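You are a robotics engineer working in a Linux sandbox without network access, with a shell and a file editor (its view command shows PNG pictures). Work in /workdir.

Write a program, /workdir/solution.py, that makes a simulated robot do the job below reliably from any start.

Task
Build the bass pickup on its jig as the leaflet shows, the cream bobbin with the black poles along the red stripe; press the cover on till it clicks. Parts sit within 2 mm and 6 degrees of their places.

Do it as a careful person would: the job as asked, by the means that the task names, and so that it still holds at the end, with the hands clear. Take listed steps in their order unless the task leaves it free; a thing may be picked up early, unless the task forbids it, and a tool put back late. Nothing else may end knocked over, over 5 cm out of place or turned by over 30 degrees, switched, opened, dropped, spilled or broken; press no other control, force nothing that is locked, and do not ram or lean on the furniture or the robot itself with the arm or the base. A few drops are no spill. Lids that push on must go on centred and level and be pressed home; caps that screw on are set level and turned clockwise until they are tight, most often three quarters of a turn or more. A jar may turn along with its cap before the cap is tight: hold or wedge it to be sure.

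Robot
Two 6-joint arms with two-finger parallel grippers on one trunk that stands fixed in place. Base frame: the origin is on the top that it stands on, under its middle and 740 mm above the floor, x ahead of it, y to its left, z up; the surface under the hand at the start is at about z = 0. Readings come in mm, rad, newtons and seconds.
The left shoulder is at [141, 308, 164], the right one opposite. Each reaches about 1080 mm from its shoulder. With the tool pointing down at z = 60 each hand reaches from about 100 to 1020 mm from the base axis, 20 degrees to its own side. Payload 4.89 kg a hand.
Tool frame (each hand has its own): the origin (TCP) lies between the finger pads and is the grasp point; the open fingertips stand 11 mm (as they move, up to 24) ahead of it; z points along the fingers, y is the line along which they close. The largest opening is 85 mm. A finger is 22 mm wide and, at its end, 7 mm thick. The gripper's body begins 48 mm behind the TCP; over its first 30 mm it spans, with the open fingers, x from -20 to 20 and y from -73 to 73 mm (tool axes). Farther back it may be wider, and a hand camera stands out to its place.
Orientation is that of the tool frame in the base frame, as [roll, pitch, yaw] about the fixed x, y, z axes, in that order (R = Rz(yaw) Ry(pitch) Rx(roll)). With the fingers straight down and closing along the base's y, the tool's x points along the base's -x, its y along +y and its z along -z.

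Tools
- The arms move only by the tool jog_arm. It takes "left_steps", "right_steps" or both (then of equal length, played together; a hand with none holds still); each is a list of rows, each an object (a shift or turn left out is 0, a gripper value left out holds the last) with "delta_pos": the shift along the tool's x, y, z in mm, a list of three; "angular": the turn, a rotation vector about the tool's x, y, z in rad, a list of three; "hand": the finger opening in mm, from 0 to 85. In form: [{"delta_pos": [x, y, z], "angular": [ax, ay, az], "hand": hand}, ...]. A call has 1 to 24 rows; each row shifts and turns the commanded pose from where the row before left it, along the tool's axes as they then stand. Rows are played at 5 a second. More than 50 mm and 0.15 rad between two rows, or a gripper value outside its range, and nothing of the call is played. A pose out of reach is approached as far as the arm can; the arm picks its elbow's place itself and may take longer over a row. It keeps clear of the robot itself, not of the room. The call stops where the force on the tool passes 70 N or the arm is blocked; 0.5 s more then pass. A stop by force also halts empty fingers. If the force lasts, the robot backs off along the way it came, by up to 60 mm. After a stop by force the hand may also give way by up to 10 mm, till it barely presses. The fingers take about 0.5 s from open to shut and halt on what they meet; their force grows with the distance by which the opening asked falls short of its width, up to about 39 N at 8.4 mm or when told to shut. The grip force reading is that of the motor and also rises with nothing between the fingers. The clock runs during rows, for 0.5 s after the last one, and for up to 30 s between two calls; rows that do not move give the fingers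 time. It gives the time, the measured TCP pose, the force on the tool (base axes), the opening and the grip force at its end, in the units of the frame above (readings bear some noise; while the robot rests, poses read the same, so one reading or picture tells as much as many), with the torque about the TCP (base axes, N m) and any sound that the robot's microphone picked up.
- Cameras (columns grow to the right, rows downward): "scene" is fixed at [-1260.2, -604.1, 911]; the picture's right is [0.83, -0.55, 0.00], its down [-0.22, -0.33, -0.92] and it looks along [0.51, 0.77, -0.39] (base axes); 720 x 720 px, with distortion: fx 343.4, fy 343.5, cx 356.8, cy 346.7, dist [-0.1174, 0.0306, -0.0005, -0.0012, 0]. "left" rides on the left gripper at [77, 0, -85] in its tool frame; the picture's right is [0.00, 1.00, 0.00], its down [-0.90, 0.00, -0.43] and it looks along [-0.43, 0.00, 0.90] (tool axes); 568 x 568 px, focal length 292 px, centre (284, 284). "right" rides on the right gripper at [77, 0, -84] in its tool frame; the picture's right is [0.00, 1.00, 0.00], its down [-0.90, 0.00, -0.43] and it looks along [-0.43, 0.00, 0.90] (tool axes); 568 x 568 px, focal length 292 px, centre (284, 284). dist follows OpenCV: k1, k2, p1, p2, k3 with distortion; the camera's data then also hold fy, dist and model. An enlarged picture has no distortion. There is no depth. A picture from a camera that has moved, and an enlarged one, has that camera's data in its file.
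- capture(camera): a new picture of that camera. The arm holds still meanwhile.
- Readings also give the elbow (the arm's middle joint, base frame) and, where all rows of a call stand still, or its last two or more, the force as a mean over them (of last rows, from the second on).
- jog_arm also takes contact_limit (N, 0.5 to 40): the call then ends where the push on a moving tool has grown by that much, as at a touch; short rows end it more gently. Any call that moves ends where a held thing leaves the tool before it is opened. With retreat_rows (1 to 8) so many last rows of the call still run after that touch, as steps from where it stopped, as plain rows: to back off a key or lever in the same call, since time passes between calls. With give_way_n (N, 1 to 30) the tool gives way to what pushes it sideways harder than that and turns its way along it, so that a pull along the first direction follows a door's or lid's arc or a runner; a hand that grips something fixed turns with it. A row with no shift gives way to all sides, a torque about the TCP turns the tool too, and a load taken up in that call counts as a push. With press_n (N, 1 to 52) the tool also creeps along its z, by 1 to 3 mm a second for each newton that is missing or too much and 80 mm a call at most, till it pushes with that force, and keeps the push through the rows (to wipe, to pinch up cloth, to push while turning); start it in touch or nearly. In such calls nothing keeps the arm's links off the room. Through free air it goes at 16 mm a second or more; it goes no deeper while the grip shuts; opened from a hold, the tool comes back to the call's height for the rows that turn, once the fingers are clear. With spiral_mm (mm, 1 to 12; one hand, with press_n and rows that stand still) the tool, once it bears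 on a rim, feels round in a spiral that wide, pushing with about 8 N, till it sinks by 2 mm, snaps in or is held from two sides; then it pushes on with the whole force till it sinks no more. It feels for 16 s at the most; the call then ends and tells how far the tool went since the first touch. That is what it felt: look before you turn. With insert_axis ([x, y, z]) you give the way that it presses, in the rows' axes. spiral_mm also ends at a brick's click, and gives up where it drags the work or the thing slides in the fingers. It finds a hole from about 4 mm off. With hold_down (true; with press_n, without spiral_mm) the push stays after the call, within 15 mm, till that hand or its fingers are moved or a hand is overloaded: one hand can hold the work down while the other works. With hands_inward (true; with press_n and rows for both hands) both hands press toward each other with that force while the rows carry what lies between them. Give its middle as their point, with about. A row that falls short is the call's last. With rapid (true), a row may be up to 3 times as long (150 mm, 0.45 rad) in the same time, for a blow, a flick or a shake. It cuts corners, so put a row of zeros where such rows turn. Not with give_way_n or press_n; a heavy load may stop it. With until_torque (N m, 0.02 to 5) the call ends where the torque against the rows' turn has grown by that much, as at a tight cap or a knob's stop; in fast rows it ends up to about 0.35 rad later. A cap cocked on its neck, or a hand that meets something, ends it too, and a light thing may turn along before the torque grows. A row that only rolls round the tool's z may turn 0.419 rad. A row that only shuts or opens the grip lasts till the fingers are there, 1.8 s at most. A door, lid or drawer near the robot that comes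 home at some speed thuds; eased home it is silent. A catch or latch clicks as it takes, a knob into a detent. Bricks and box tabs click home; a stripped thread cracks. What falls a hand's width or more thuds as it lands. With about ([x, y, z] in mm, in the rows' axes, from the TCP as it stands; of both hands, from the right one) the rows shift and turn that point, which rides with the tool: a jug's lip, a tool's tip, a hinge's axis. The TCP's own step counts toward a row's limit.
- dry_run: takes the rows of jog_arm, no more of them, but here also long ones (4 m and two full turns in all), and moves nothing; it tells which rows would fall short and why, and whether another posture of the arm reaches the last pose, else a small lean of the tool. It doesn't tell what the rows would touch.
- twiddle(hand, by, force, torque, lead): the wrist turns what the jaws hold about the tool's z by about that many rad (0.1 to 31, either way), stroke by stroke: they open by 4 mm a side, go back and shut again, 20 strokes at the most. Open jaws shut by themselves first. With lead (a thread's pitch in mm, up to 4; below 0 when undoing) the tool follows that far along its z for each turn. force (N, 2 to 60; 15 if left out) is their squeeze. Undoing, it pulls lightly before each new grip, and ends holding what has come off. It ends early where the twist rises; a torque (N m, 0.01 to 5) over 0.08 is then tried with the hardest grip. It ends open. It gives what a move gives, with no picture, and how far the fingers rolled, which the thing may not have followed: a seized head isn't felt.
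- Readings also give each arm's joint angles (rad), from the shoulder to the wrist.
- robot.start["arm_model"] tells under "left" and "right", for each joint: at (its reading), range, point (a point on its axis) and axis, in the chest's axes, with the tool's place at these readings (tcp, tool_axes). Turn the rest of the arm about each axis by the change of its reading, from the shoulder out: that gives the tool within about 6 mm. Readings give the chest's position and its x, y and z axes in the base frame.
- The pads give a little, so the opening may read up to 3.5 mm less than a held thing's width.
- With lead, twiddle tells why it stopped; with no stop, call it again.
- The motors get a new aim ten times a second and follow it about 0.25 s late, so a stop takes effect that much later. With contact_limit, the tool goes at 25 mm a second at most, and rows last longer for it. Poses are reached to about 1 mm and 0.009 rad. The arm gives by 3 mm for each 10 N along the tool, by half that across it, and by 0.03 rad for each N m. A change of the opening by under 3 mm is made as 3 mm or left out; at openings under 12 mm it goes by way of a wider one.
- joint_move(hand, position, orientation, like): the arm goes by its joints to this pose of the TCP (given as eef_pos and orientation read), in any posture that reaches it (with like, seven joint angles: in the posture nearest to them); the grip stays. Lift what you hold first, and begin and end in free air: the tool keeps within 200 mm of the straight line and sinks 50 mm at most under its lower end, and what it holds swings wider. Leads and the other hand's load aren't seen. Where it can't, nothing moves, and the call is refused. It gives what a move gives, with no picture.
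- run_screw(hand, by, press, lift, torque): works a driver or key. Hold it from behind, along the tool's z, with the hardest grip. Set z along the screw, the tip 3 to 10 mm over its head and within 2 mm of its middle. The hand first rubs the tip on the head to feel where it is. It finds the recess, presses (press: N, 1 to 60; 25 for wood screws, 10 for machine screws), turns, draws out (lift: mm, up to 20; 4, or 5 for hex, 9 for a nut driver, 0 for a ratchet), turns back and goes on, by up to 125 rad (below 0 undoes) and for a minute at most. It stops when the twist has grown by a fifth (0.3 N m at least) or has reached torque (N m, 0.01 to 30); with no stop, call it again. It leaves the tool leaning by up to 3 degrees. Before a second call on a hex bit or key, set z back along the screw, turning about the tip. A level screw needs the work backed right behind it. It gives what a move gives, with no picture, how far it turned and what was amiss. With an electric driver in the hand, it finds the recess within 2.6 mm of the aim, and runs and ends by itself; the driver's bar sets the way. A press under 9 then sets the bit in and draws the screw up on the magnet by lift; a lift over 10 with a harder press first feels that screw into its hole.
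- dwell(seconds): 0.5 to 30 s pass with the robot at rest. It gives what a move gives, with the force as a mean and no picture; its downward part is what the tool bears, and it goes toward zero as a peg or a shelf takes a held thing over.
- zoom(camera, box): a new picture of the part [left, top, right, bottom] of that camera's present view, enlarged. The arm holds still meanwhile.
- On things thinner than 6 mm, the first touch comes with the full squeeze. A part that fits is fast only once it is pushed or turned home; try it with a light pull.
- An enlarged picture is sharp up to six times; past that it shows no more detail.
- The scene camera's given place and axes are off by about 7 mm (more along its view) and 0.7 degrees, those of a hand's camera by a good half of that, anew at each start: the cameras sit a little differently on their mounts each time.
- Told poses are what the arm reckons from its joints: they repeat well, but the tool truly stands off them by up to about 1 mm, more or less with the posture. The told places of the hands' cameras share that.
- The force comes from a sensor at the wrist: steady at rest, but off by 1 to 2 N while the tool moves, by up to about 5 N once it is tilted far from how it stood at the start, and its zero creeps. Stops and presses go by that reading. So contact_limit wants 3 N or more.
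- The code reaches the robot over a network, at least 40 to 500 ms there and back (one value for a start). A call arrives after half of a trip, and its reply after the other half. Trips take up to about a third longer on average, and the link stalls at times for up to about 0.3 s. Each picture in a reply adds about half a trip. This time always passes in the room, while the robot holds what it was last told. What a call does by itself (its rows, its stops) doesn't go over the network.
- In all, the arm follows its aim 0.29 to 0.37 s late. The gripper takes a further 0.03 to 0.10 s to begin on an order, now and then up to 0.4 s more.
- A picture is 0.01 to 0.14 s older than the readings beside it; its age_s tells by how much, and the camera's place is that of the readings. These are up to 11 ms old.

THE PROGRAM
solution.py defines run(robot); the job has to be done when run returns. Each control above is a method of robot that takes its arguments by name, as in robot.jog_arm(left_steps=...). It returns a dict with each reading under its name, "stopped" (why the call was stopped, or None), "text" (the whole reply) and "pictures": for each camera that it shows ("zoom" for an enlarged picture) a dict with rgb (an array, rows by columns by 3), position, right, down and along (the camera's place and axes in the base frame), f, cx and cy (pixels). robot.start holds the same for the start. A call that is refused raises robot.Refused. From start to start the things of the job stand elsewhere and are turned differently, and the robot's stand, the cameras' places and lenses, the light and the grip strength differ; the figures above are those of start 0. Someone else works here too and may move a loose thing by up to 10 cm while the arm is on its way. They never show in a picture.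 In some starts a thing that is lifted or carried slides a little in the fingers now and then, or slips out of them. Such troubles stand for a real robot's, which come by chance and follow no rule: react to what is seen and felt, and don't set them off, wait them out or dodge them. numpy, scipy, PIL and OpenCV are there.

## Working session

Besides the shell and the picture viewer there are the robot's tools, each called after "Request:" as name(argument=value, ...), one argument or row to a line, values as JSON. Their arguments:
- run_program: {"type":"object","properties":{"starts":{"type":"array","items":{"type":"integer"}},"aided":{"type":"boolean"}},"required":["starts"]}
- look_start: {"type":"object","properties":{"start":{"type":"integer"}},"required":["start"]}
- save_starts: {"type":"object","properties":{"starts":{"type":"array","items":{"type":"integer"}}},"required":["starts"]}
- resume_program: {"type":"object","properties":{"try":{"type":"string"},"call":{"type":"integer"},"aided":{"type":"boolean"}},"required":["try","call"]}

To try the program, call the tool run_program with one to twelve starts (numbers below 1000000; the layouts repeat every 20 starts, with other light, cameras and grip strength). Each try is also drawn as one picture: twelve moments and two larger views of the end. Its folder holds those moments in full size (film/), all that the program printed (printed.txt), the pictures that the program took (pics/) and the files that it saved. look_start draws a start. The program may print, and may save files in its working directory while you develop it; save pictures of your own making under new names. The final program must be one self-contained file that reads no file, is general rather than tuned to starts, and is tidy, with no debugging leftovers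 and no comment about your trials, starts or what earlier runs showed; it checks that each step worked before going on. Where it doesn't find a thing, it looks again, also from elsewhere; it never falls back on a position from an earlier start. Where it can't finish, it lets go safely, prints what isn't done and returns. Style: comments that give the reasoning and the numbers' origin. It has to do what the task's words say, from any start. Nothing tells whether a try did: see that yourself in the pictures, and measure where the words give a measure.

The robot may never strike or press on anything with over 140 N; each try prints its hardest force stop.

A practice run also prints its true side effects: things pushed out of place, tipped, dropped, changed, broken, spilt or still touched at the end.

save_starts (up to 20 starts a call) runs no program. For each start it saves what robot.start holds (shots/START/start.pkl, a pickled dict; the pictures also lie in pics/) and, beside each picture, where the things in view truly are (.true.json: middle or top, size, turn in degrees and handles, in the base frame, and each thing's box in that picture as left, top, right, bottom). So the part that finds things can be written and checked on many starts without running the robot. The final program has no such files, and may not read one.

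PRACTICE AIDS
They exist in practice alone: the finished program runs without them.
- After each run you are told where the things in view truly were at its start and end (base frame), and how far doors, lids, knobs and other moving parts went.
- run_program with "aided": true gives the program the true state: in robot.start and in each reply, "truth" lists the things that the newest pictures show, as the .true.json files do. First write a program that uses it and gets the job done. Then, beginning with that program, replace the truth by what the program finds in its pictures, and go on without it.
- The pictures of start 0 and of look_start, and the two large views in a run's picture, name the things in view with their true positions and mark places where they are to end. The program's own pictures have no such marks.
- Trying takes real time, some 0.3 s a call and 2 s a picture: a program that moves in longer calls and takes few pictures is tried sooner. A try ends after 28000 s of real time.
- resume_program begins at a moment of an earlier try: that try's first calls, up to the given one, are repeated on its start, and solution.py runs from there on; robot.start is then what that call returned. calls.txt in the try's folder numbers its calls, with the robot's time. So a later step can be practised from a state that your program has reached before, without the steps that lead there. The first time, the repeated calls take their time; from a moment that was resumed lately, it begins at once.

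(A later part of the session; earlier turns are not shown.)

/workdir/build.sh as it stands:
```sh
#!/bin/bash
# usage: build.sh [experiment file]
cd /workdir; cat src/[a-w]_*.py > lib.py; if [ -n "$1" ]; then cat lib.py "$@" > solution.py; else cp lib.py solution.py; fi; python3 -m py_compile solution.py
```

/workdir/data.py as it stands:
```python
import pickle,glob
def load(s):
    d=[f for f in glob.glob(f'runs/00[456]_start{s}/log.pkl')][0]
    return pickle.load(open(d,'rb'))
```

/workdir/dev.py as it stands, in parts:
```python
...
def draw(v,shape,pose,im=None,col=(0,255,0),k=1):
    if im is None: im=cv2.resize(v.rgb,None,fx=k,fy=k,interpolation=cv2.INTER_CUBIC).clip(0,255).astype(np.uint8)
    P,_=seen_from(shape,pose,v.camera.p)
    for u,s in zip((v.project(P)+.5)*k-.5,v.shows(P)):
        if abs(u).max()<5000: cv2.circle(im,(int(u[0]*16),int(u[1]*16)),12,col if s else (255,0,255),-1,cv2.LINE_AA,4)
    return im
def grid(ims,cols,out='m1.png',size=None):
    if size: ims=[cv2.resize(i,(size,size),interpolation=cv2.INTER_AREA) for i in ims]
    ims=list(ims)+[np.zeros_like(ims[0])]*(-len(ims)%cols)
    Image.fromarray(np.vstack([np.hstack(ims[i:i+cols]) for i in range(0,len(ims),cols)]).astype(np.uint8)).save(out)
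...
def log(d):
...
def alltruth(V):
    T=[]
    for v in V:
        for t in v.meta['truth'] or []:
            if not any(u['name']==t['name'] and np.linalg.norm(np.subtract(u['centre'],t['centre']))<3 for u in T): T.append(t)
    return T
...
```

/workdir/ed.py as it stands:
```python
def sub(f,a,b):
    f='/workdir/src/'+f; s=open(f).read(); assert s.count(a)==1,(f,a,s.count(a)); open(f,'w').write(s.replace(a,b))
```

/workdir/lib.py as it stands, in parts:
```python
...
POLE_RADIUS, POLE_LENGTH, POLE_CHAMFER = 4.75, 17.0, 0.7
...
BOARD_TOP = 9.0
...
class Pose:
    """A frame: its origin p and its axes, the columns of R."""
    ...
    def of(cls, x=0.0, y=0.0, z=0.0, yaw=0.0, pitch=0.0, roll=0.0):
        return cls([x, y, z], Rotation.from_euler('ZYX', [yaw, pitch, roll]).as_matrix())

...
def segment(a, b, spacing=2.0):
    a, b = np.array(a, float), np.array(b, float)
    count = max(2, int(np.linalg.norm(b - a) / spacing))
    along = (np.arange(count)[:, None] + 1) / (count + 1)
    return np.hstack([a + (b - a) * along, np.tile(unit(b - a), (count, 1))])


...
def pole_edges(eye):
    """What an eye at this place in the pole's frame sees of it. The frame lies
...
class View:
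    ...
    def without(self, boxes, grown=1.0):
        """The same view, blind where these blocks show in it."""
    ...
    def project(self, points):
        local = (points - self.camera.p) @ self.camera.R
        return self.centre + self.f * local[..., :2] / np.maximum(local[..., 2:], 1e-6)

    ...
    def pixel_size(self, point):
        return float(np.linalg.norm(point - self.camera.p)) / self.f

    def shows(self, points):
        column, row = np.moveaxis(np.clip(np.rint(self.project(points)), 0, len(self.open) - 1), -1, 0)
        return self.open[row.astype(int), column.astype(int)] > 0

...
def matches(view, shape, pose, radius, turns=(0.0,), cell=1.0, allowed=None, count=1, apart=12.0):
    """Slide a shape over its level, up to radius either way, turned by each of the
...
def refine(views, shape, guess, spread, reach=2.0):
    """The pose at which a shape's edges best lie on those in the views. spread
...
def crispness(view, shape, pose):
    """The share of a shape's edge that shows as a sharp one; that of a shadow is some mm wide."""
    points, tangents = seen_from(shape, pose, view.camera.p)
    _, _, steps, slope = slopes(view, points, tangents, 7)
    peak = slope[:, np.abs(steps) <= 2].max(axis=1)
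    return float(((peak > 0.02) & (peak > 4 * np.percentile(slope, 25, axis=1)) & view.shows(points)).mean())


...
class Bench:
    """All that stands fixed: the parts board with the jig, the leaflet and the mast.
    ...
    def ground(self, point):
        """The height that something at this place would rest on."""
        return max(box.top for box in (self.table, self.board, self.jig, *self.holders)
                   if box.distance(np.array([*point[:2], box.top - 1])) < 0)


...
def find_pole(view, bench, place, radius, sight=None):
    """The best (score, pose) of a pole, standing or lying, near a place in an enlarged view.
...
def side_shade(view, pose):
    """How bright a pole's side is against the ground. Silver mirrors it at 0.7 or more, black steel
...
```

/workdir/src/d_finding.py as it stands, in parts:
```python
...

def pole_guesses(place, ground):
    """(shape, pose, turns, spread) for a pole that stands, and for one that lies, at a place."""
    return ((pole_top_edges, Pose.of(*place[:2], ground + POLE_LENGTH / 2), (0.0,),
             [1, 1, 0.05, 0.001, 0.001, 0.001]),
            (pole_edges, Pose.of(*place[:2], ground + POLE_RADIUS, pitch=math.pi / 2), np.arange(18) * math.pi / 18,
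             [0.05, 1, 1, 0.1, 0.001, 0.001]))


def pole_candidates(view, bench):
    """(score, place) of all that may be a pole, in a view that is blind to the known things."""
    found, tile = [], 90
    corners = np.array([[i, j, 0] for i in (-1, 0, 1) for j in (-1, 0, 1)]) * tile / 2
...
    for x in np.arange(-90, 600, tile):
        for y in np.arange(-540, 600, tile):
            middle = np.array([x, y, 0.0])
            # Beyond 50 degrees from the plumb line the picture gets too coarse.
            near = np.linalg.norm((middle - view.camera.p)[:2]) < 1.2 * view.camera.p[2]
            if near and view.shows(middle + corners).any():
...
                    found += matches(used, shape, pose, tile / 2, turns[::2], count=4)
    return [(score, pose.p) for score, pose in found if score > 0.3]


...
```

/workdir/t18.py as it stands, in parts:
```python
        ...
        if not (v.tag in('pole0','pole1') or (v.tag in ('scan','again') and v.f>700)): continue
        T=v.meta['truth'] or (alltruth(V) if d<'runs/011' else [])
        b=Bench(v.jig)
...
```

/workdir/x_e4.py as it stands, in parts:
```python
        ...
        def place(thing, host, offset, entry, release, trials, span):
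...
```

Request:
run_program(
  starts=[40,41,42,44,50,51],
  aided=true,
)

```text
start 40: the program ran to its end; ended at 905 s after 573 calls; force stops 0; side effects: none; picture: runs/020_start40/film.png
truly, at the start (base frame, mm): brass baseplate middle [310.0, 225.0, 22.0], turned -90.0 degrees; cream wound bobbin middle [290.0, 70.0, 16.0], turned -93.0 degrees; black pole piece middle [246.0, 329.0, 9.0], turned -68.0 degrees; black pole piece middle [290.0, 317.0, 9.0], turned 93.0 degrees; black wound bobbin middle [340.0, 70.0, 16.0], turned -87.0 degrees; silver pole piece middle [286.0, -228.0, 9.0], turned -149.0 degrees; silver pole piece middle [326.0, -207.0, 9.0], turned -51.0 degrees; pickup cover middle [317.0, -132.0, 14.0], turned -21.0 degrees; leaflet middle [493.0, 65.0, 133.0], turned -91.0 degrees; blue parts board middle [235.0, 70.0, 9.0], turned -90.0 degrees; pickup jig middle [205.0, 70.0, 23.0], turned -90.0 degrees; drum tension gauge middle [760.0, 260.0, 112.0], turned -90.0 degrees; drum key middle [729.0, 399.0, 66.0], turned -70.0 degrees
truly, at the end (base frame, mm): brass baseplate middle [206.0, 70.0, 34.0], turned -90.0 degrees; cream wound bobbin middle [194.0, 70.0, 39.0], turned -90.0 degrees; black pole piece middle [194.0, 79.0, 41.0], turned 19.0 degrees; black pole piece middle [194.0, 60.0, 41.0], turned -157.0 degrees; black pole piece middle [194.0, 98.0, 41.0], turned 32.0 degrees; black pole piece middle [194.0, 41.0, 41.0], turned 27.0 degrees; black wound bobbin middle [217.0, 70.0, 39.0], turned -90.0 degrees; silver pole piece middle [218.0, 79.0, 41.0], turned -157.0 degrees; silver pole piece middle [217.0, 41.0, 41.0], turned -78.0 degrees; silver pole piece middle [218.0, 98.0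, 41.0], turned 35.0 degrees; silver pole piece middle [217.0, 60.0, 41.0], turned 12.0 degrees; pickup cover middle [206.0, 70.0, 43.0], turned -90.0 degrees; drum key middle [729.0, 399.0, 66.0], turned -70.0 degrees
The pickup is built.

start 41: the program ran to its end; ended at 781 s after 549 calls; force stops 0; side effects: none; picture: runs/020_start41/film.png
truly, at the start (base frame, mm): brass baseplate middle [360.0, 175.0, 22.0], turned -90.0 degrees; cream wound bobbin middle [340.0, 20.0, 16.0], turned -93.0 degrees; black pole piece middle [260.0, 318.0, 9.0], turned 10.0 degrees; black pole piece middle [289.0, 222.0, 18.0], turned 175.0 degrees; black wound bobbin middle [417.0, -18.0, 16.0], turned 69.0 degrees; silver pole piece middle [301.0, 127.0, 18.0], turned 28.0 degrees; pickup cover middle [344.0, -125.0, 14.0], turned -74.0 degrees; leaflet middle [563.0, 9.0, 133.0], turned -91.0 degrees; blue parts board middle [285.0, 20.0, 9.0], turned -90.0 degrees; pickup jig middle [255.0, 20.0, 23.0], turned -90.0 degrees; board wiper middle [800.0, -50.0, 75.0], turned -10.0 degrees; drum key middle [779.0, 349.0, 66.0], turned -70.0 degrees; drum tension gauge middle [810.0, 210.0, 112.0], turned -90.0 degrees
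truly, at the end (base frame, mm): brass baseplate middle [256.0, 20.0, 34.0], turned -90.0 degrees; cream wound bobbin middle [244.0, 20.0, 39.0], turned -90.0 degrees; black pole piece middle [244.0, 49.0, 41.0], turned 33.0 degrees; black pole piece middle [244.0, 11.0, 41.0], turned -56.0 degrees; black pole piece middle [244.0, 30.0, 41.0], turned -134.0 degrees; black pole piece middle [244.0, -8.0, 41.0], turned 101.0 degrees; black wound bobbin middle [267.0, 20.0, 39.0], turned -90.0 degrees; silver pole piece middle [268.0, 49.0, 41.0], turned -11.0 degrees; silver pole piece middle [267.0, 11.0, 41.0], turned 76.0 degrees; silver pole piece middle [268.0, -8.0, 41.0], turned -57.0 degrees; silver pole piece middle [267.0, 30.0, 41.0], turned 20.0 degrees; pickup cover middle [256.0, 20.0, 43.0], turned -90.0 degrees
the bobbin is no longer where it was; trying again
the right arm was stopped on its way; trying again
the right arm was stopped on its way; trying again
The pickup is built.

start 42: the program ran to its end; ended at 773 s after 588 calls; force stops 0; side effects: none; picture: runs/020_start42/film.png
truly, at the start (base frame, mm): brass baseplate middle [360.0, 175.0, 22.0], turned -90.0 degrees; cream wound bobbin middle [340.0, 20.0, 16.0], turned -93.0 degrees; black wound bobbin middle [390.0, 20.0, 16.0], turned -87.0 degrees; pickup cover middle [347.0, -174.0, 14.0], turned -18.0 degrees; leaflet middle [550.0, 24.0, 133.0], turned -90.0 degrees; drum key middle [779.0, 349.0, 66.0], turned -70.0 degrees; board wiper middle [800.0, -50.0, 75.0], turned -10.0 degrees; drum tension gauge middle [810.0, 210.0, 112.0], turned -90.0 degrees; blue parts board middle [285.0, 20.0, 9.0], turned -90.0 degrees
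truly, at the end (base frame, mm): brass baseplate middle [255.0, 19.0, 34.0], turned -90.0 degrees; cream wound bobbin middle [244.0, 19.0, 39.0], turned -90.0 degrees; black pole piece middle [244.0, 29.0, 41.0], turned -78.0 degrees; black pole piece middle [244.0, -10.0, 41.0], turned 4.0 degrees; black pole piece middle [244.0, 10.0, 41.0], turned -40.0 degrees; black pole piece middle [243.0, 48.0, 41.0], turned 168.0 degrees; black wound bobbin middle [267.0, 19.0, 39.0], turned -90.0 degrees; silver pole piece middle [267.0, 9.0, 41.0], turned -78.0 degrees; silver pole piece middle [267.0, 47.0, 41.0], turned -99.0 degrees; silver pole piece middle [267.0, 29.0, 41.0], turned 77.0 degrees; silver pole piece middle [267.0, -9.0, 41.0], turned 120.0 degrees; pickup cover middle [255.0, 19.0, 43.0], turned -90.0 degrees
the right arm was stopped on its way; trying again
the left arm did not reach its goal; trying again
there is no room to take the pole; trying again
this pole has the other colour; trying again
the left arm was stopped on its way; trying again
The pickup is built.

start 44: the program ran to its end; ended at 737 s after 609 calls; force stops 0; side effects: none; picture: runs/020_start44/film.png
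truly, at the start (base frame, mm): brass baseplate middle [310.0, 125.0, 22.0], turned -90.0 degrees; cream wound bobbin middle [290.0, -30.0, 16.0], turned -93.0 degrees; black pole piece middle [148.0, 225.0, 9.0], turned 79.0 degrees; black pole piece middle [281.0, 227.0, 9.0], turned 131.0 degrees; black pole piece middle [214.0, 217.0, 9.0], turned -17.0 degrees; black wound bobbin middle [328.0, -156.0, 16.0], turned 10.0 degrees; silver pole piece middle [223.0, -207.0, 18.0], turned -47.0 degrees; silver pole piece middle [95.0, -203.0, 18.0], turned -132.0 degrees; silver pole piece middle [260.0, -141.0, 18.0], turned 81.0 degrees; pickup cover middle [341.0, -220.0, 14.0], turned 6.0 degrees; drum key middle [729.0, 299.0, 66.0], turned -70.0 degrees; drum tension gauge middle [760.0, 160.0, 112.0], turned -90.0 degrees; leaflet middle [510.0, -23.0, 133.0], turned -88.0 degrees; board wiper middle [750.0, -100.0, 75.0], turned -10.0 degrees; glockenspiel middle [790.0, 600.0, 80.0], turned -90.0 degrees
truly, at the end (base frame, mm): brass baseplate middle [206.0, -31.0, 34.0], turned -90.0 degrees; cream wound bobbin middle [194.0, -31.0, 39.0], turned -90.0 degrees; black pole piece middle [194.0, -40.0, 41.0], turned 32.0 degrees; black pole piece middle [194.0, -59.0, 41.0], turned 57.0 degrees; black pole piece middle [194.0, -2.0, 41.0], turned 112.0 degrees; black pole piece middle [194.0, -21.0, 41.0], turned -83.0 degrees; black wound bobbin middle [218.0, -31.0, 39.0], turned -90.0 degrees; silver pole piece middle [217.0, -21.0, 41.0], turned -179.0 degrees; silver pole piece middle [218.0, -60.0, 41.0], turned 20.0 degrees; silver pole piece middle [218.0, -40.0, 41.0], turned -62.0 degrees; silver pole piece middle [217.0, -2.0, 41.0], turned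 147.0 degrees; pickup cover middle [206.0, -31.0, 43.0], turned -90.0 degrees
The pickup is built.

start 50: the program ran to its end; ended at 996 s after 829 calls; force stops 0; side effects: none; picture: runs/020_start50/film.png
truly, at the start (base frame, mm): brass baseplate middle [360.0, 225.0, 22.0], turned -90.0 degrees; cream wound bobbin middle [340.0, 70.0, 16.0], turned -93.0 degrees; black wound bobbin middle [390.0, 70.0, 16.0], turned -87.0 degrees; pickup cover middle [329.0, -115.0, 14.0], turned -136.0 degrees; leaflet middle [564.0, 98.0, 133.0], turned -88.0 degrees; board wiper middle [800.0, 0.0, 75.0], turned -10.0 degrees; drum key middle [779.0, 399.0, 66.0], turned -70.0 degrees; glockenspiel middle [840.0, 700.0, 80.0], turned -90.0 degrees; drum tension gauge middle [810.0, 260.0, 112.0], turned -90.0 degrees; blue parts board middle [285.0, 70.0, 9.0], turned -90.0 degrees; pickup jig middle [255.0, 70.0, 23.0], turned -90.0 degrees
truly, at the end (base frame, mm): brass baseplate middle [255.0, 70.0, 34.0], turned -90.0 degrees; cream wound bobbin middle [243.0, 71.0, 39.0], turned -90.0 degrees; black pole piece middle [243.0, 80.0, 41.0], turned 148.0 degrees; black pole piece middle [243.0, 61.0, 41.0], turned -33.0 degrees; black pole piece middle [243.0, 42.0, 41.0], turned 12.0 degrees; black pole piece middle [243.0, 99.0, 41.0], turned -102.0 degrees; black wound bobbin middle [267.0, 71.0, 39.0], turned -90.0 degrees; silver pole piece middle [267.0, 80.0, 41.0], turned 126.0 degrees; silver pole piece middle [267.0, 99.0, 41.0], turned -60.0 degrees; silver pole piece middle [267.0, 42.0, 41.0], turned 57.0 degrees; silver pole piece middle [267.0, 61.0, 41.0], turned -109.0 degrees; pickup cover middle [255.0, 70.0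, 43.0], turned -90.0 degrees
the pole is no longer where it was; trying again
this pole has the other colour; trying again
The pickup is built.

start 51: the program ran to its end; ended at 727 s after 503 calls; force stops 0; side effects: none; picture: runs/020_start51/film.png
truly, at the start (base frame, mm): brass baseplate middle [310.0, 175.0, 22.0], turned -90.0 degrees; cream wound bobbin middle [371.0, 126.0, 16.0], turned -98.0 degrees; black wound bobbin middle [340.0, 20.0, 16.0], turned -87.0 degrees; pickup cover middle [334.0, -114.0, 14.0], turned -170.0 degrees; drum key middle [729.0, 349.0, 66.0], turned -70.0 degrees; leaflet middle [505.0, 20.0, 133.0], turned -90.0 degrees; board wiper middle [750.0, -50.0, 75.0], turned -10.0 degrees; drum tension gauge middle [760.0, 210.0, 112.0], turned -90.0 degrees; glockenspiel middle [790.0, 650.0, 80.0], turned -90.0 degrees; mallet middle [960.0, 669.0, 80.0], turned -90.0 degrees
truly, at the end (base frame, mm): brass baseplate middle [205.0, 20.0, 34.0], turned -90.0 degrees; cream wound bobbin middle [193.0, 21.0, 39.0], turned -90.0 degrees; black pole piece middle [193.0, 30.0, 41.0], turned -10.0 degrees; black pole piece middle [193.0, 11.0, 41.0], turned -146.0 degrees; black pole piece middle [193.0, 49.0, 41.0], turned -112.0 degrees; black pole piece middle [194.0, -8.0, 41.0], turned -8.0 degrees; black wound bobbin middle [217.0, 21.0, 39.0], turned -90.0 degrees; silver pole piece middle [217.0, 49.0, 41.0], turned -25.0 degrees; silver pole piece middle [217.0, 11.0, 41.0], turned 75.0 degrees; silver pole piece middle [217.0, 30.0, 41.0], turned 31.0 degrees; silver pole piece middle [217.0, -8.0, 41.0], turned 125.0 degrees; pickup cover middle [205.0, 20.0, 43.0], turned 90.0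 degrees
the right arm was stopped on its way; trying again
the fingers missed the bobbin; trying again
The pickup is built.
```

```bash
cd /workdir; cat > trouble.sh <<'E'
#!/bin/bash
for d in "$@"; do echo "== $d"; awk '/ pic /{p=$2;next} /^STEP/{st=$2} /^ +move/ && !/stopped/{next} {h2=h1;h1=h0;h0=$0} /trying again|^Stopped/{print "  ["st" p"p"] " h2; print "        " h1; print "        " h0} /rub |True$|no way|proud (-?[1-9])/{print "  ["st" p"p"] "$0}' runs/$d/dev.txt | cut -c1-150; done
E
chmod +x trouble.sh; ./trouble.sh 020_start40 020_start41 020_start42 020_start44 020_start50 020_start51 | grep -v "lowered.* 1\.[0-9]*\] .*bottom 0.0 True"
```

```text
== 020_start40
  [4 p72]    lowered [ 0.34 -0.44 11.73] [-0.8 -0.8  0.7] bottom 7.1 True
== 020_start41
  [1 p45]    again bobbin 0.98 [339.95  19.69   9.06  86.99  -0.03  -0.  ] by [1.33 0.88 0.07] 
           again bobbin 0.17 [341.02  15.18  29.    91.98  -0.     0.  ] by [ 1.08 -4.5  19.94] 
        the bobbin is no longer where it was; trying again
  [2 p54]    at grasp [-0.15 -0.32  0.14 -0.07 -0.11  0.1 ] [ 0.4 -0.1  0.2]
              move [0. 0. 0.] [0. 0. 0.] stopped in row 5 (right hand): the held thing left the tool; the commanded pose is now the measured one
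        the right arm was stopped on its way; trying again
  [3 p63]    at grasp [-0.46  0.33 -0.33  0.01  0.22 -0.09] [-0.3  0.4  0.4]
              move [0. 0. 0.] [0. 0. 0.] stopped in row 6 (right hand): the held thing left the tool; the commanded pose is now the measured one
        the right arm was stopped on its way; trying again
== 020_start42
  [2 p50]    at grasp [ 0.27  0.54  0.27 -0.08  0.08  0.09] [0.6 0.  0.5]
              move [0. 0. 0.] [0. 0. 0.] stopped in row 5 (right hand): the held thing left the tool; the commanded pose is now the measured one
        the right arm was stopped on its way; trying again
  [5 p73]    again pole 0.80 [ 228.98 -248.77    8.5    -0.     -0.02   -0.01] by [-0.15 -0.46  0.  ] 0.8195548057556152
           again pole 0.83 [ 228.62 -248.71    8.5     0.     -0.02   -0.01] by [-0.36  0.07  0.  ] 0.8314008712768555
        the left arm did not reach its goal; trying again
  [5 p73] the left arm did not reach its goal; trying again
        STEP 5 silver pole 343.5
        there is no room to take the pole; trying again
  [6 p87] grasp left [306.89 139.27  43.77 -22.5   -0.01   0.  ] 0.0
           again pole 0.87 [306.49 139.03  17.5    0.    -0.02  -0.  ] by [-0.41 -0.23 -0.  ] 0.28477784991264343
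        this pole has the other colour; trying again
  [11 p128]    at grasp [-0.29 -0.54  0.39 -0.17  0.18 -0.01] [-0.3 -0.5  0.2]
              move [0. 0. 0.] [0. 0. 0.] stopped in row 6 (left hand): the held thing left the tool; the commanded pose is now the measured one
        the left arm was stopped on its way; trying again
  [11 p134]    lowered [-0.28  0.15  1.5 ] [-0.1 -0.8  0.9] bottom 0.0 True
== 020_start44
  [2 p49]    rubbed [-0.33 -0.04  5.58] [0.1 0.  2.6] True
  [2 p49]    lowered [-0.33 -0.04  5.58] [0.1 0.  2.6] bottom 4.2 True
  [7 p90]    lowered [ 0.07 -0.18 11.59] [-0.3  0.   1. ] bottom 7.1 True
  [7 p92]    lowered [ 0.3  -0.19 13.4 ] [0.  0.5 1.3] bottom 8.5 True
  [7 p94]    lowered [ 0.04 -0.29 13.89] [0.2 0.5 0.9] bottom 8.5 True
  [10 p119]    lowered [ 0.31  0.07 11.33] [-0.5 -0.5  0.7] bottom 6.7 True
== 020_start50
  [4 p59] grasp right [122.83 137.45  27.97   1.01  14.9    0.  ] 21.65
           again pole 0.44 [127.55 138.54   4.75   9.06  90.     0.16] by [ 0.46  1.01 -0.01] 0.5017080903053284
        the pole is no longer where it was; trying again
  [4 p87] grasp right [123.39 137.6   27.97   0.97  14.9    0.  ] 21.65
           again pole 0.52 [127.35 137.95   4.76   0.93  89.98   0.03] by [-0.3   0.28  0.  ] 0.5090654492378235
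        this pole has the other colour; trying again
== 020_start51
  [1 p40]    at grasp [ 0.37  0.41  0.33 -0.16 -0.15 -0.2 ] [0.2 0.  0.1]
              move [0. 0. 0.] [0. 0. 0.] stopped in row 5 (right hand): the held thing left the tool; the commanded pose is now the measured one
        the right arm was stopped on its way; trying again
  [2 p49]    lining 0.24 -0.11
           at grasp [ 0.28  0.33 -0.53 -0.04  0.02 -0.09] [-0.2  0.1 -0.1]
        the fingers missed the bobbin; trying again
```

```bash
cd /workdir && cat runs/020_*/dev.txt runs/017_*/dev.txt | awk '/^STEP/{st=$2} st>=3&&st<=10&&/   stop |lowered/{print st,$0}' | awk '/stop/{s=s" |"$0; next} {if(s!="")print s, "=>", $0; else n++; s=""} END{print n" without a stop"}' | sed 's/  */ /g; s/stop//g' | cut -c1-200; grep -A22 "STEP 2" runs/020_start51/dev.txt | grep -v " move" | cut -c1-140 | head -18;  grep -A22 "STEP 2" runs/020_start44/dev.txt | grep -v " move\| pic" | cut -c1-140 | head -18; cat > t20.py <<'E'
from dev import *
V,I=log('020_start50')
ims=[]
for i,v in enumerate(V):
    for t in v.meta['truth'] or []:
        c=np.array(t['centre'],float)
        if 'pole' in t['name'] and np.linalg.norm(c-[128,138,5])<4 and v.f>700 and v.shows(c):
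            s,p=find_pole(v,Bench(v.jig),c,6); im=draw(v,pole_edges,p); cv2.putText(im,'%d %.2f %.2f'%(i,s,side_shade(v,p) or 0),(5,30),0,1,(255,0,0),2); ims.append(im)
grid(ims[:8],4,size=400)
E
python3 t20.py
```

```text
 |4  [ 0.44 -0.74 12.03] [-0.1 -0.4 0.8] |4  [ 0.34 -0.44 11.73] [-0.8 -0.8 0.7] => 4 lowered [ 0.34 -0.44 11.73] [-0.8 -0.8 0.7] bottom 7.1 True
 |4  [ 0.03 0.08 12.61] [ 0.7 0. -1. ] => 4 lowered [-0.07 -0.02 7.51] [ 0.8 0. -1.1] bottom 8.4 False
 |7  [-0.37 -0.05 11.13] [0. 0.4 0. ] => 7 lowered [-0.57 0.05 5.43] [ 0.4 0.6 -0.3] bottom 6.8 False
 |3  [ 0.45 -0.18 11.08] [ 0.1 -0.1 -0.1] => 3 lowered [0.24 0.02 6.08] [0. 0.1 0.5] bottom 6.7 False
 |7  [ 0.32 -0.32 11.25] [-0.5 0.3 -0.2] => 7 lowered [ 0.12 -0.33 6.05] [-0.3 0. 0.5] bottom 6.8 False
 |10  [-0.12 -0. 11.03] [-0.2 -0.1 0.7] => 10 lowered [0.18 0. 5.43] [ 0. -0.5 0.9] bottom 6.6 False
 |4  [ 0.3 0.46 11.71] [0.7 0.1 0.7] |4  [ 0. 0.46 11.21] [ 0.2 0.3 -0.1] => 4 lowered [0.1 0.26 6.81] [-0.3 -0.1 0.3] bottom 7.6 False
 |9  [-0.23 1. 11.45] [-0.4 0. 0.5] => 9 lowered [-0.13 0.82 5.85] [-0.7 -0.4 0.5] bottom 7.2 False
 |10  [-0.18 0.22 11.04] [ 0. 0.4 -0.1] => 10 lowered [0.04 0.12 5.74] [0. 0.1 0.5] bottom 6.6 False
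 |7  [ 0.17 -0.08 11.79] [-0.1 0.1 0.9] |7  [ 0.07 -0.18 11.59] [-0.3 0. 1. ] => 7 lowered [ 0.07 -0.18 11.59] [-0.3 0. 1. ] bottom 7.1 True
 |7  [ 0.3 -0.19 13.4 ] [0. 0.5 1.3] => 7 lowered [ 0.3 -0.19 13.4 ] [0. 0.5 1.3] bottom 8.5 True
 |7  [ 0.04 -0.29 13.89] [0.2 0.5 0.9] => 7 lowered [ 0.04 -0.29 13.89] [0.2 0.5 0.9] bottom 8.5 True
 |7  [-0.48 -0.08 11.67] [-0.1 -0.3 0.9] => 7 lowered [-0.47 -0.43 6.37] [-0.2 0.3 0.8] bottom 7.6 False
 |8  [-0.1 -0.19 10.78] [ 0. -0.4 0.3] => 8 lowered [-0.2 0.31 6.08] [-0.3 0. 1. ] bottom 7.0 False
 |10  [ 0.21 0.32 11.63] [-0.5 -0.7 0.6] |10  [ 0.31 0.07 11.33] [-0.5 -0.5 0.7] => 10 lowered [ 0.31 0.07 11.33] [-0.5 -0.5 0.7] bottom 6.7 True
 |8  [ 0.41 0.34 11.66] [0. 0. 1.1] => 8 lowered [0.41 0.04 5.86] [0.2 0.8 0.9] bottom 6.5 False
55 without a 
STEP 2 black bobbin 212.6
grasp right [339.45  20.05  42.83  93.     0.     0.03] 0.0
      pic 48 again
   again bobbin 0.95 [339.71  19.66   8.96  93.09   0.05   0.  ] by [ 0.28 -0.39 -0.03] 
      pic 49 again
   again bobbin 0.98 [339.34  19.95   8.95  93.06   0.04   0.  ] by [-0.37  0.29 -0.  ] 
   lining 0.24 -0.11
   at grasp [ 0.28  0.33 -0.53 -0.04  0.02 -0.09] [-0.2  0.1 -0.1]
the fingers missed the bobbin; trying again
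STEP 2 black bobbin 224.8
scan right [369.34  19.95 190.     0.     0.     0.  ] ['bobbin']
      pic 50 scan
      pic 51 scan
   bobbin 0.80 0.93 [299.25  88.42   8.98  95.12   0.02   0.  ]
grasp right [299.25  88.43  42.82  95.12   0.02   0.  ] 0.0
      pic 52 again
   again bobbin 0.96 [298.86  88.82   8.96  95.22   0.01   0.  ] by [-0.39  0.4  -0.02] 
      pic 53 again
STEP 2 black bobbin 187.1
grasp right [ 329.55 -157.03   42.83   10.22    0.02    0.02] 0.0
   again bobbin 0.98 [ 328.63 -157.11    8.97   10.15    0.04   -0.  ] by [-0.91 -0.09 -0.01] 
   again bobbin 0.98 [ 328.87 -157.23    8.97   10.14    0.05    0.  ] by [ 0.24 -0.12  0.  ] 
   lining -0.00 0.18
   at grasp [ 0.07 -0.01 -0.45 -0.02  0.18 -0.03] [-0.4  0.4  0.4]
   held 0.94 [  0.08  -0.09 -33.39   0.05  -0.18  -0.11] was [  0.03 -33.4   -0.18]
   jig [206.16 -31.2  -90.02] 1.00
   built baseplate 0.83 [ 0.29 -0.23 -0.48]
   held 0.97 [  0.07  -0.07 -33.39   0.11  -0.16  -0.11] was [  0.08 -33.39  -0.18]
   jig [205.95 -31.25 -90.01] 1.00
   built baseplate 0.78 [ 0.29 -0.59 -0.81]
```

View /workdir/m1.png

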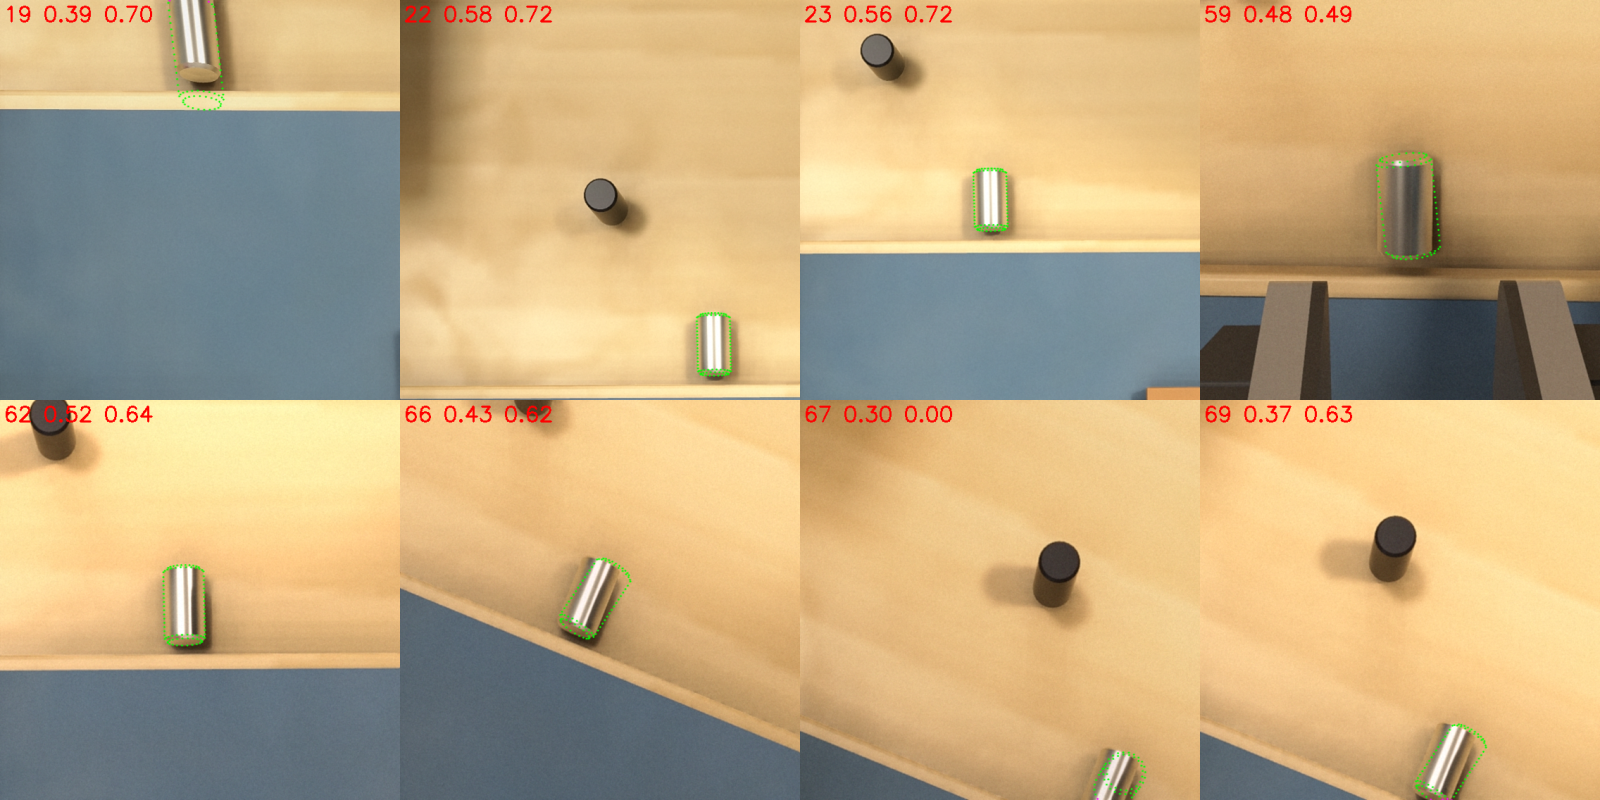

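```bash
cd /workdir && python3 - <<'E'
from ed import sub
sub('d_finding.py','''def pole_guesses(place, ground):
    """(shape, pose, turns, spread) for a pole that stands, and for one that lies, at a place."""
    return ((pole_top_edges, Pose.of(*place[:2], ground + POLE_LENGTH / 2), (0.0,),
             [1, 1, 0.05, 0.001, 0.001, 0.001]),
            (pole_edges, Pose.of(*place[:2], ground + POLE_RADIUS, pitch=math.pi / 2), np.arange(18) * math.pi / 18,
             [0.05, 1, 1, 0.1, 0.001, 0.001]))
''','''def lying_silver_edges(eye):
    """A lying pole, with its frame's x downward, whose flanks mirror the ground and vanish in it.
    What shows instead are the two lines where it mirrors the horizon."""
    edges, end = pole_edges(eye), math.copysign(POLE_LENGTH / 2 - POLE_CHAMFER, eye[2])
    lines = []
    for way in (-1, 1):
        angle = (math.atan2(eye[1], eye[0]) % (2 * math.pi) + math.pi + way * math.pi / 2) / 2
        x, y = POLE_RADIUS * math.cos(angle), POLE_RADIUS * math.sin(angle)
        lines.append(segment((x, y, way * -end), (x, y, way * end), 0.7))
    return np.vstack([edges[np.abs(edges[:, 5]) < 0.9], *lines])


def pole_guesses(place, ground):
    """(shape, pose, turns, spread) for a pole that stands, and for a black and a silver one that lie, at a place."""
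    lying = (Pose.of(*place[:2], ground + POLE_RADIUS, pitch=math.pi / 2), np.arange(18) * math.pi / 18,
             [0.05, 1, 1, 0.1, 0.001, 0.001])
    return ((pole_top_edges, Pose.of(*place[:2], ground + POLE_LENGTH / 2), (0.0,), [1, 1, 0.05, 0.001, 0.001, 0.001]),
            (pole_edges, *lying), (lying_silver_edges, *lying))
''')
sub('d_finding.py','''    views = view, view.without(bench.rim, 3.0)      # the board's rim looks like a lying pole's sides
''','''    rimless = view.without(bench.rim, 3.0)      # the board's rim looks like a lying pole's sides
''')
sub('d_finding.py','''                for used, (shape, pose, turns, _) in zip(views, pole_guesses(middle, min(bench.ground(middle), BOARD_TOP))):
                    found += matches(used, shape, pose, tile / 2, turns[::2], count=4)
''','''                for shape, pose, turns, _ in pole_guesses(middle, min(bench.ground(middle), BOARD_TOP)):
                    found += matches(rimless if pose.tilt else view, shape, pose, tile / 2, turns[::2], count=4)
''')
E
./build.sh x_dev.py; cat > t21.py <<'E'
from dev import *
import sys
ims=[]
for d in ['runs/010_start23','runs/010_start30','runs/010_start35','runs/010_start37','runs/017_start3','runs/020_start50']:
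    V=None; V,I=log(d); A=alltruth(V); n=0
    for i,v in enumerate(V):
        if v.f<700 or v.tag in('cal','held','set',''): continue
        for t in v.meta['truth'] or (A if d<'runs/011' else []):
            c=np.array(t['centre'],float)
            if 'silver' in t['name'] and t['tilt']>45 and v.shows(c) and np.abs(v.project(c)-284).max()<230:
                b=Bench(v.jig); res=[]
                for shape,guess,turns,spread in pole_guesses(c,b.ground(c))[1:]:
                    f=[]
                    for score,pose in matches(v,shape,guess,6,turns,cell=.5,count=5,apart=.9):
                        pose=refine([v],shape,pose,spread,reach=.6); f.append(((score+crispness(v,shape,pose))/2,pose))
                    res.append(max(f,key=lambda e:e[0]))
                im=draw(v,lying_silver_edges,res[1][1]); q=v.project(c).astype(int); h=min(280,int(15/v.pixel_size(c)))
                im=cv2.copyMakeBorder(im,h,h,h,h,cv2.BORDER_CONSTANT); im=cv2.resize(im[q[1]:q[1]+2*h,q[0]:q[0]+2*h],(200,200),interpolation=cv2.INTER_AREA)
                cv2.putText(im,'%.2f %.2f'%(res[0][0],res[1][0]),(3,14),0,.5,(255,0,0),1); ims.append(im)
grid(ims[:48],8)
E
python3 t21.py
```

```text
(no output)
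```

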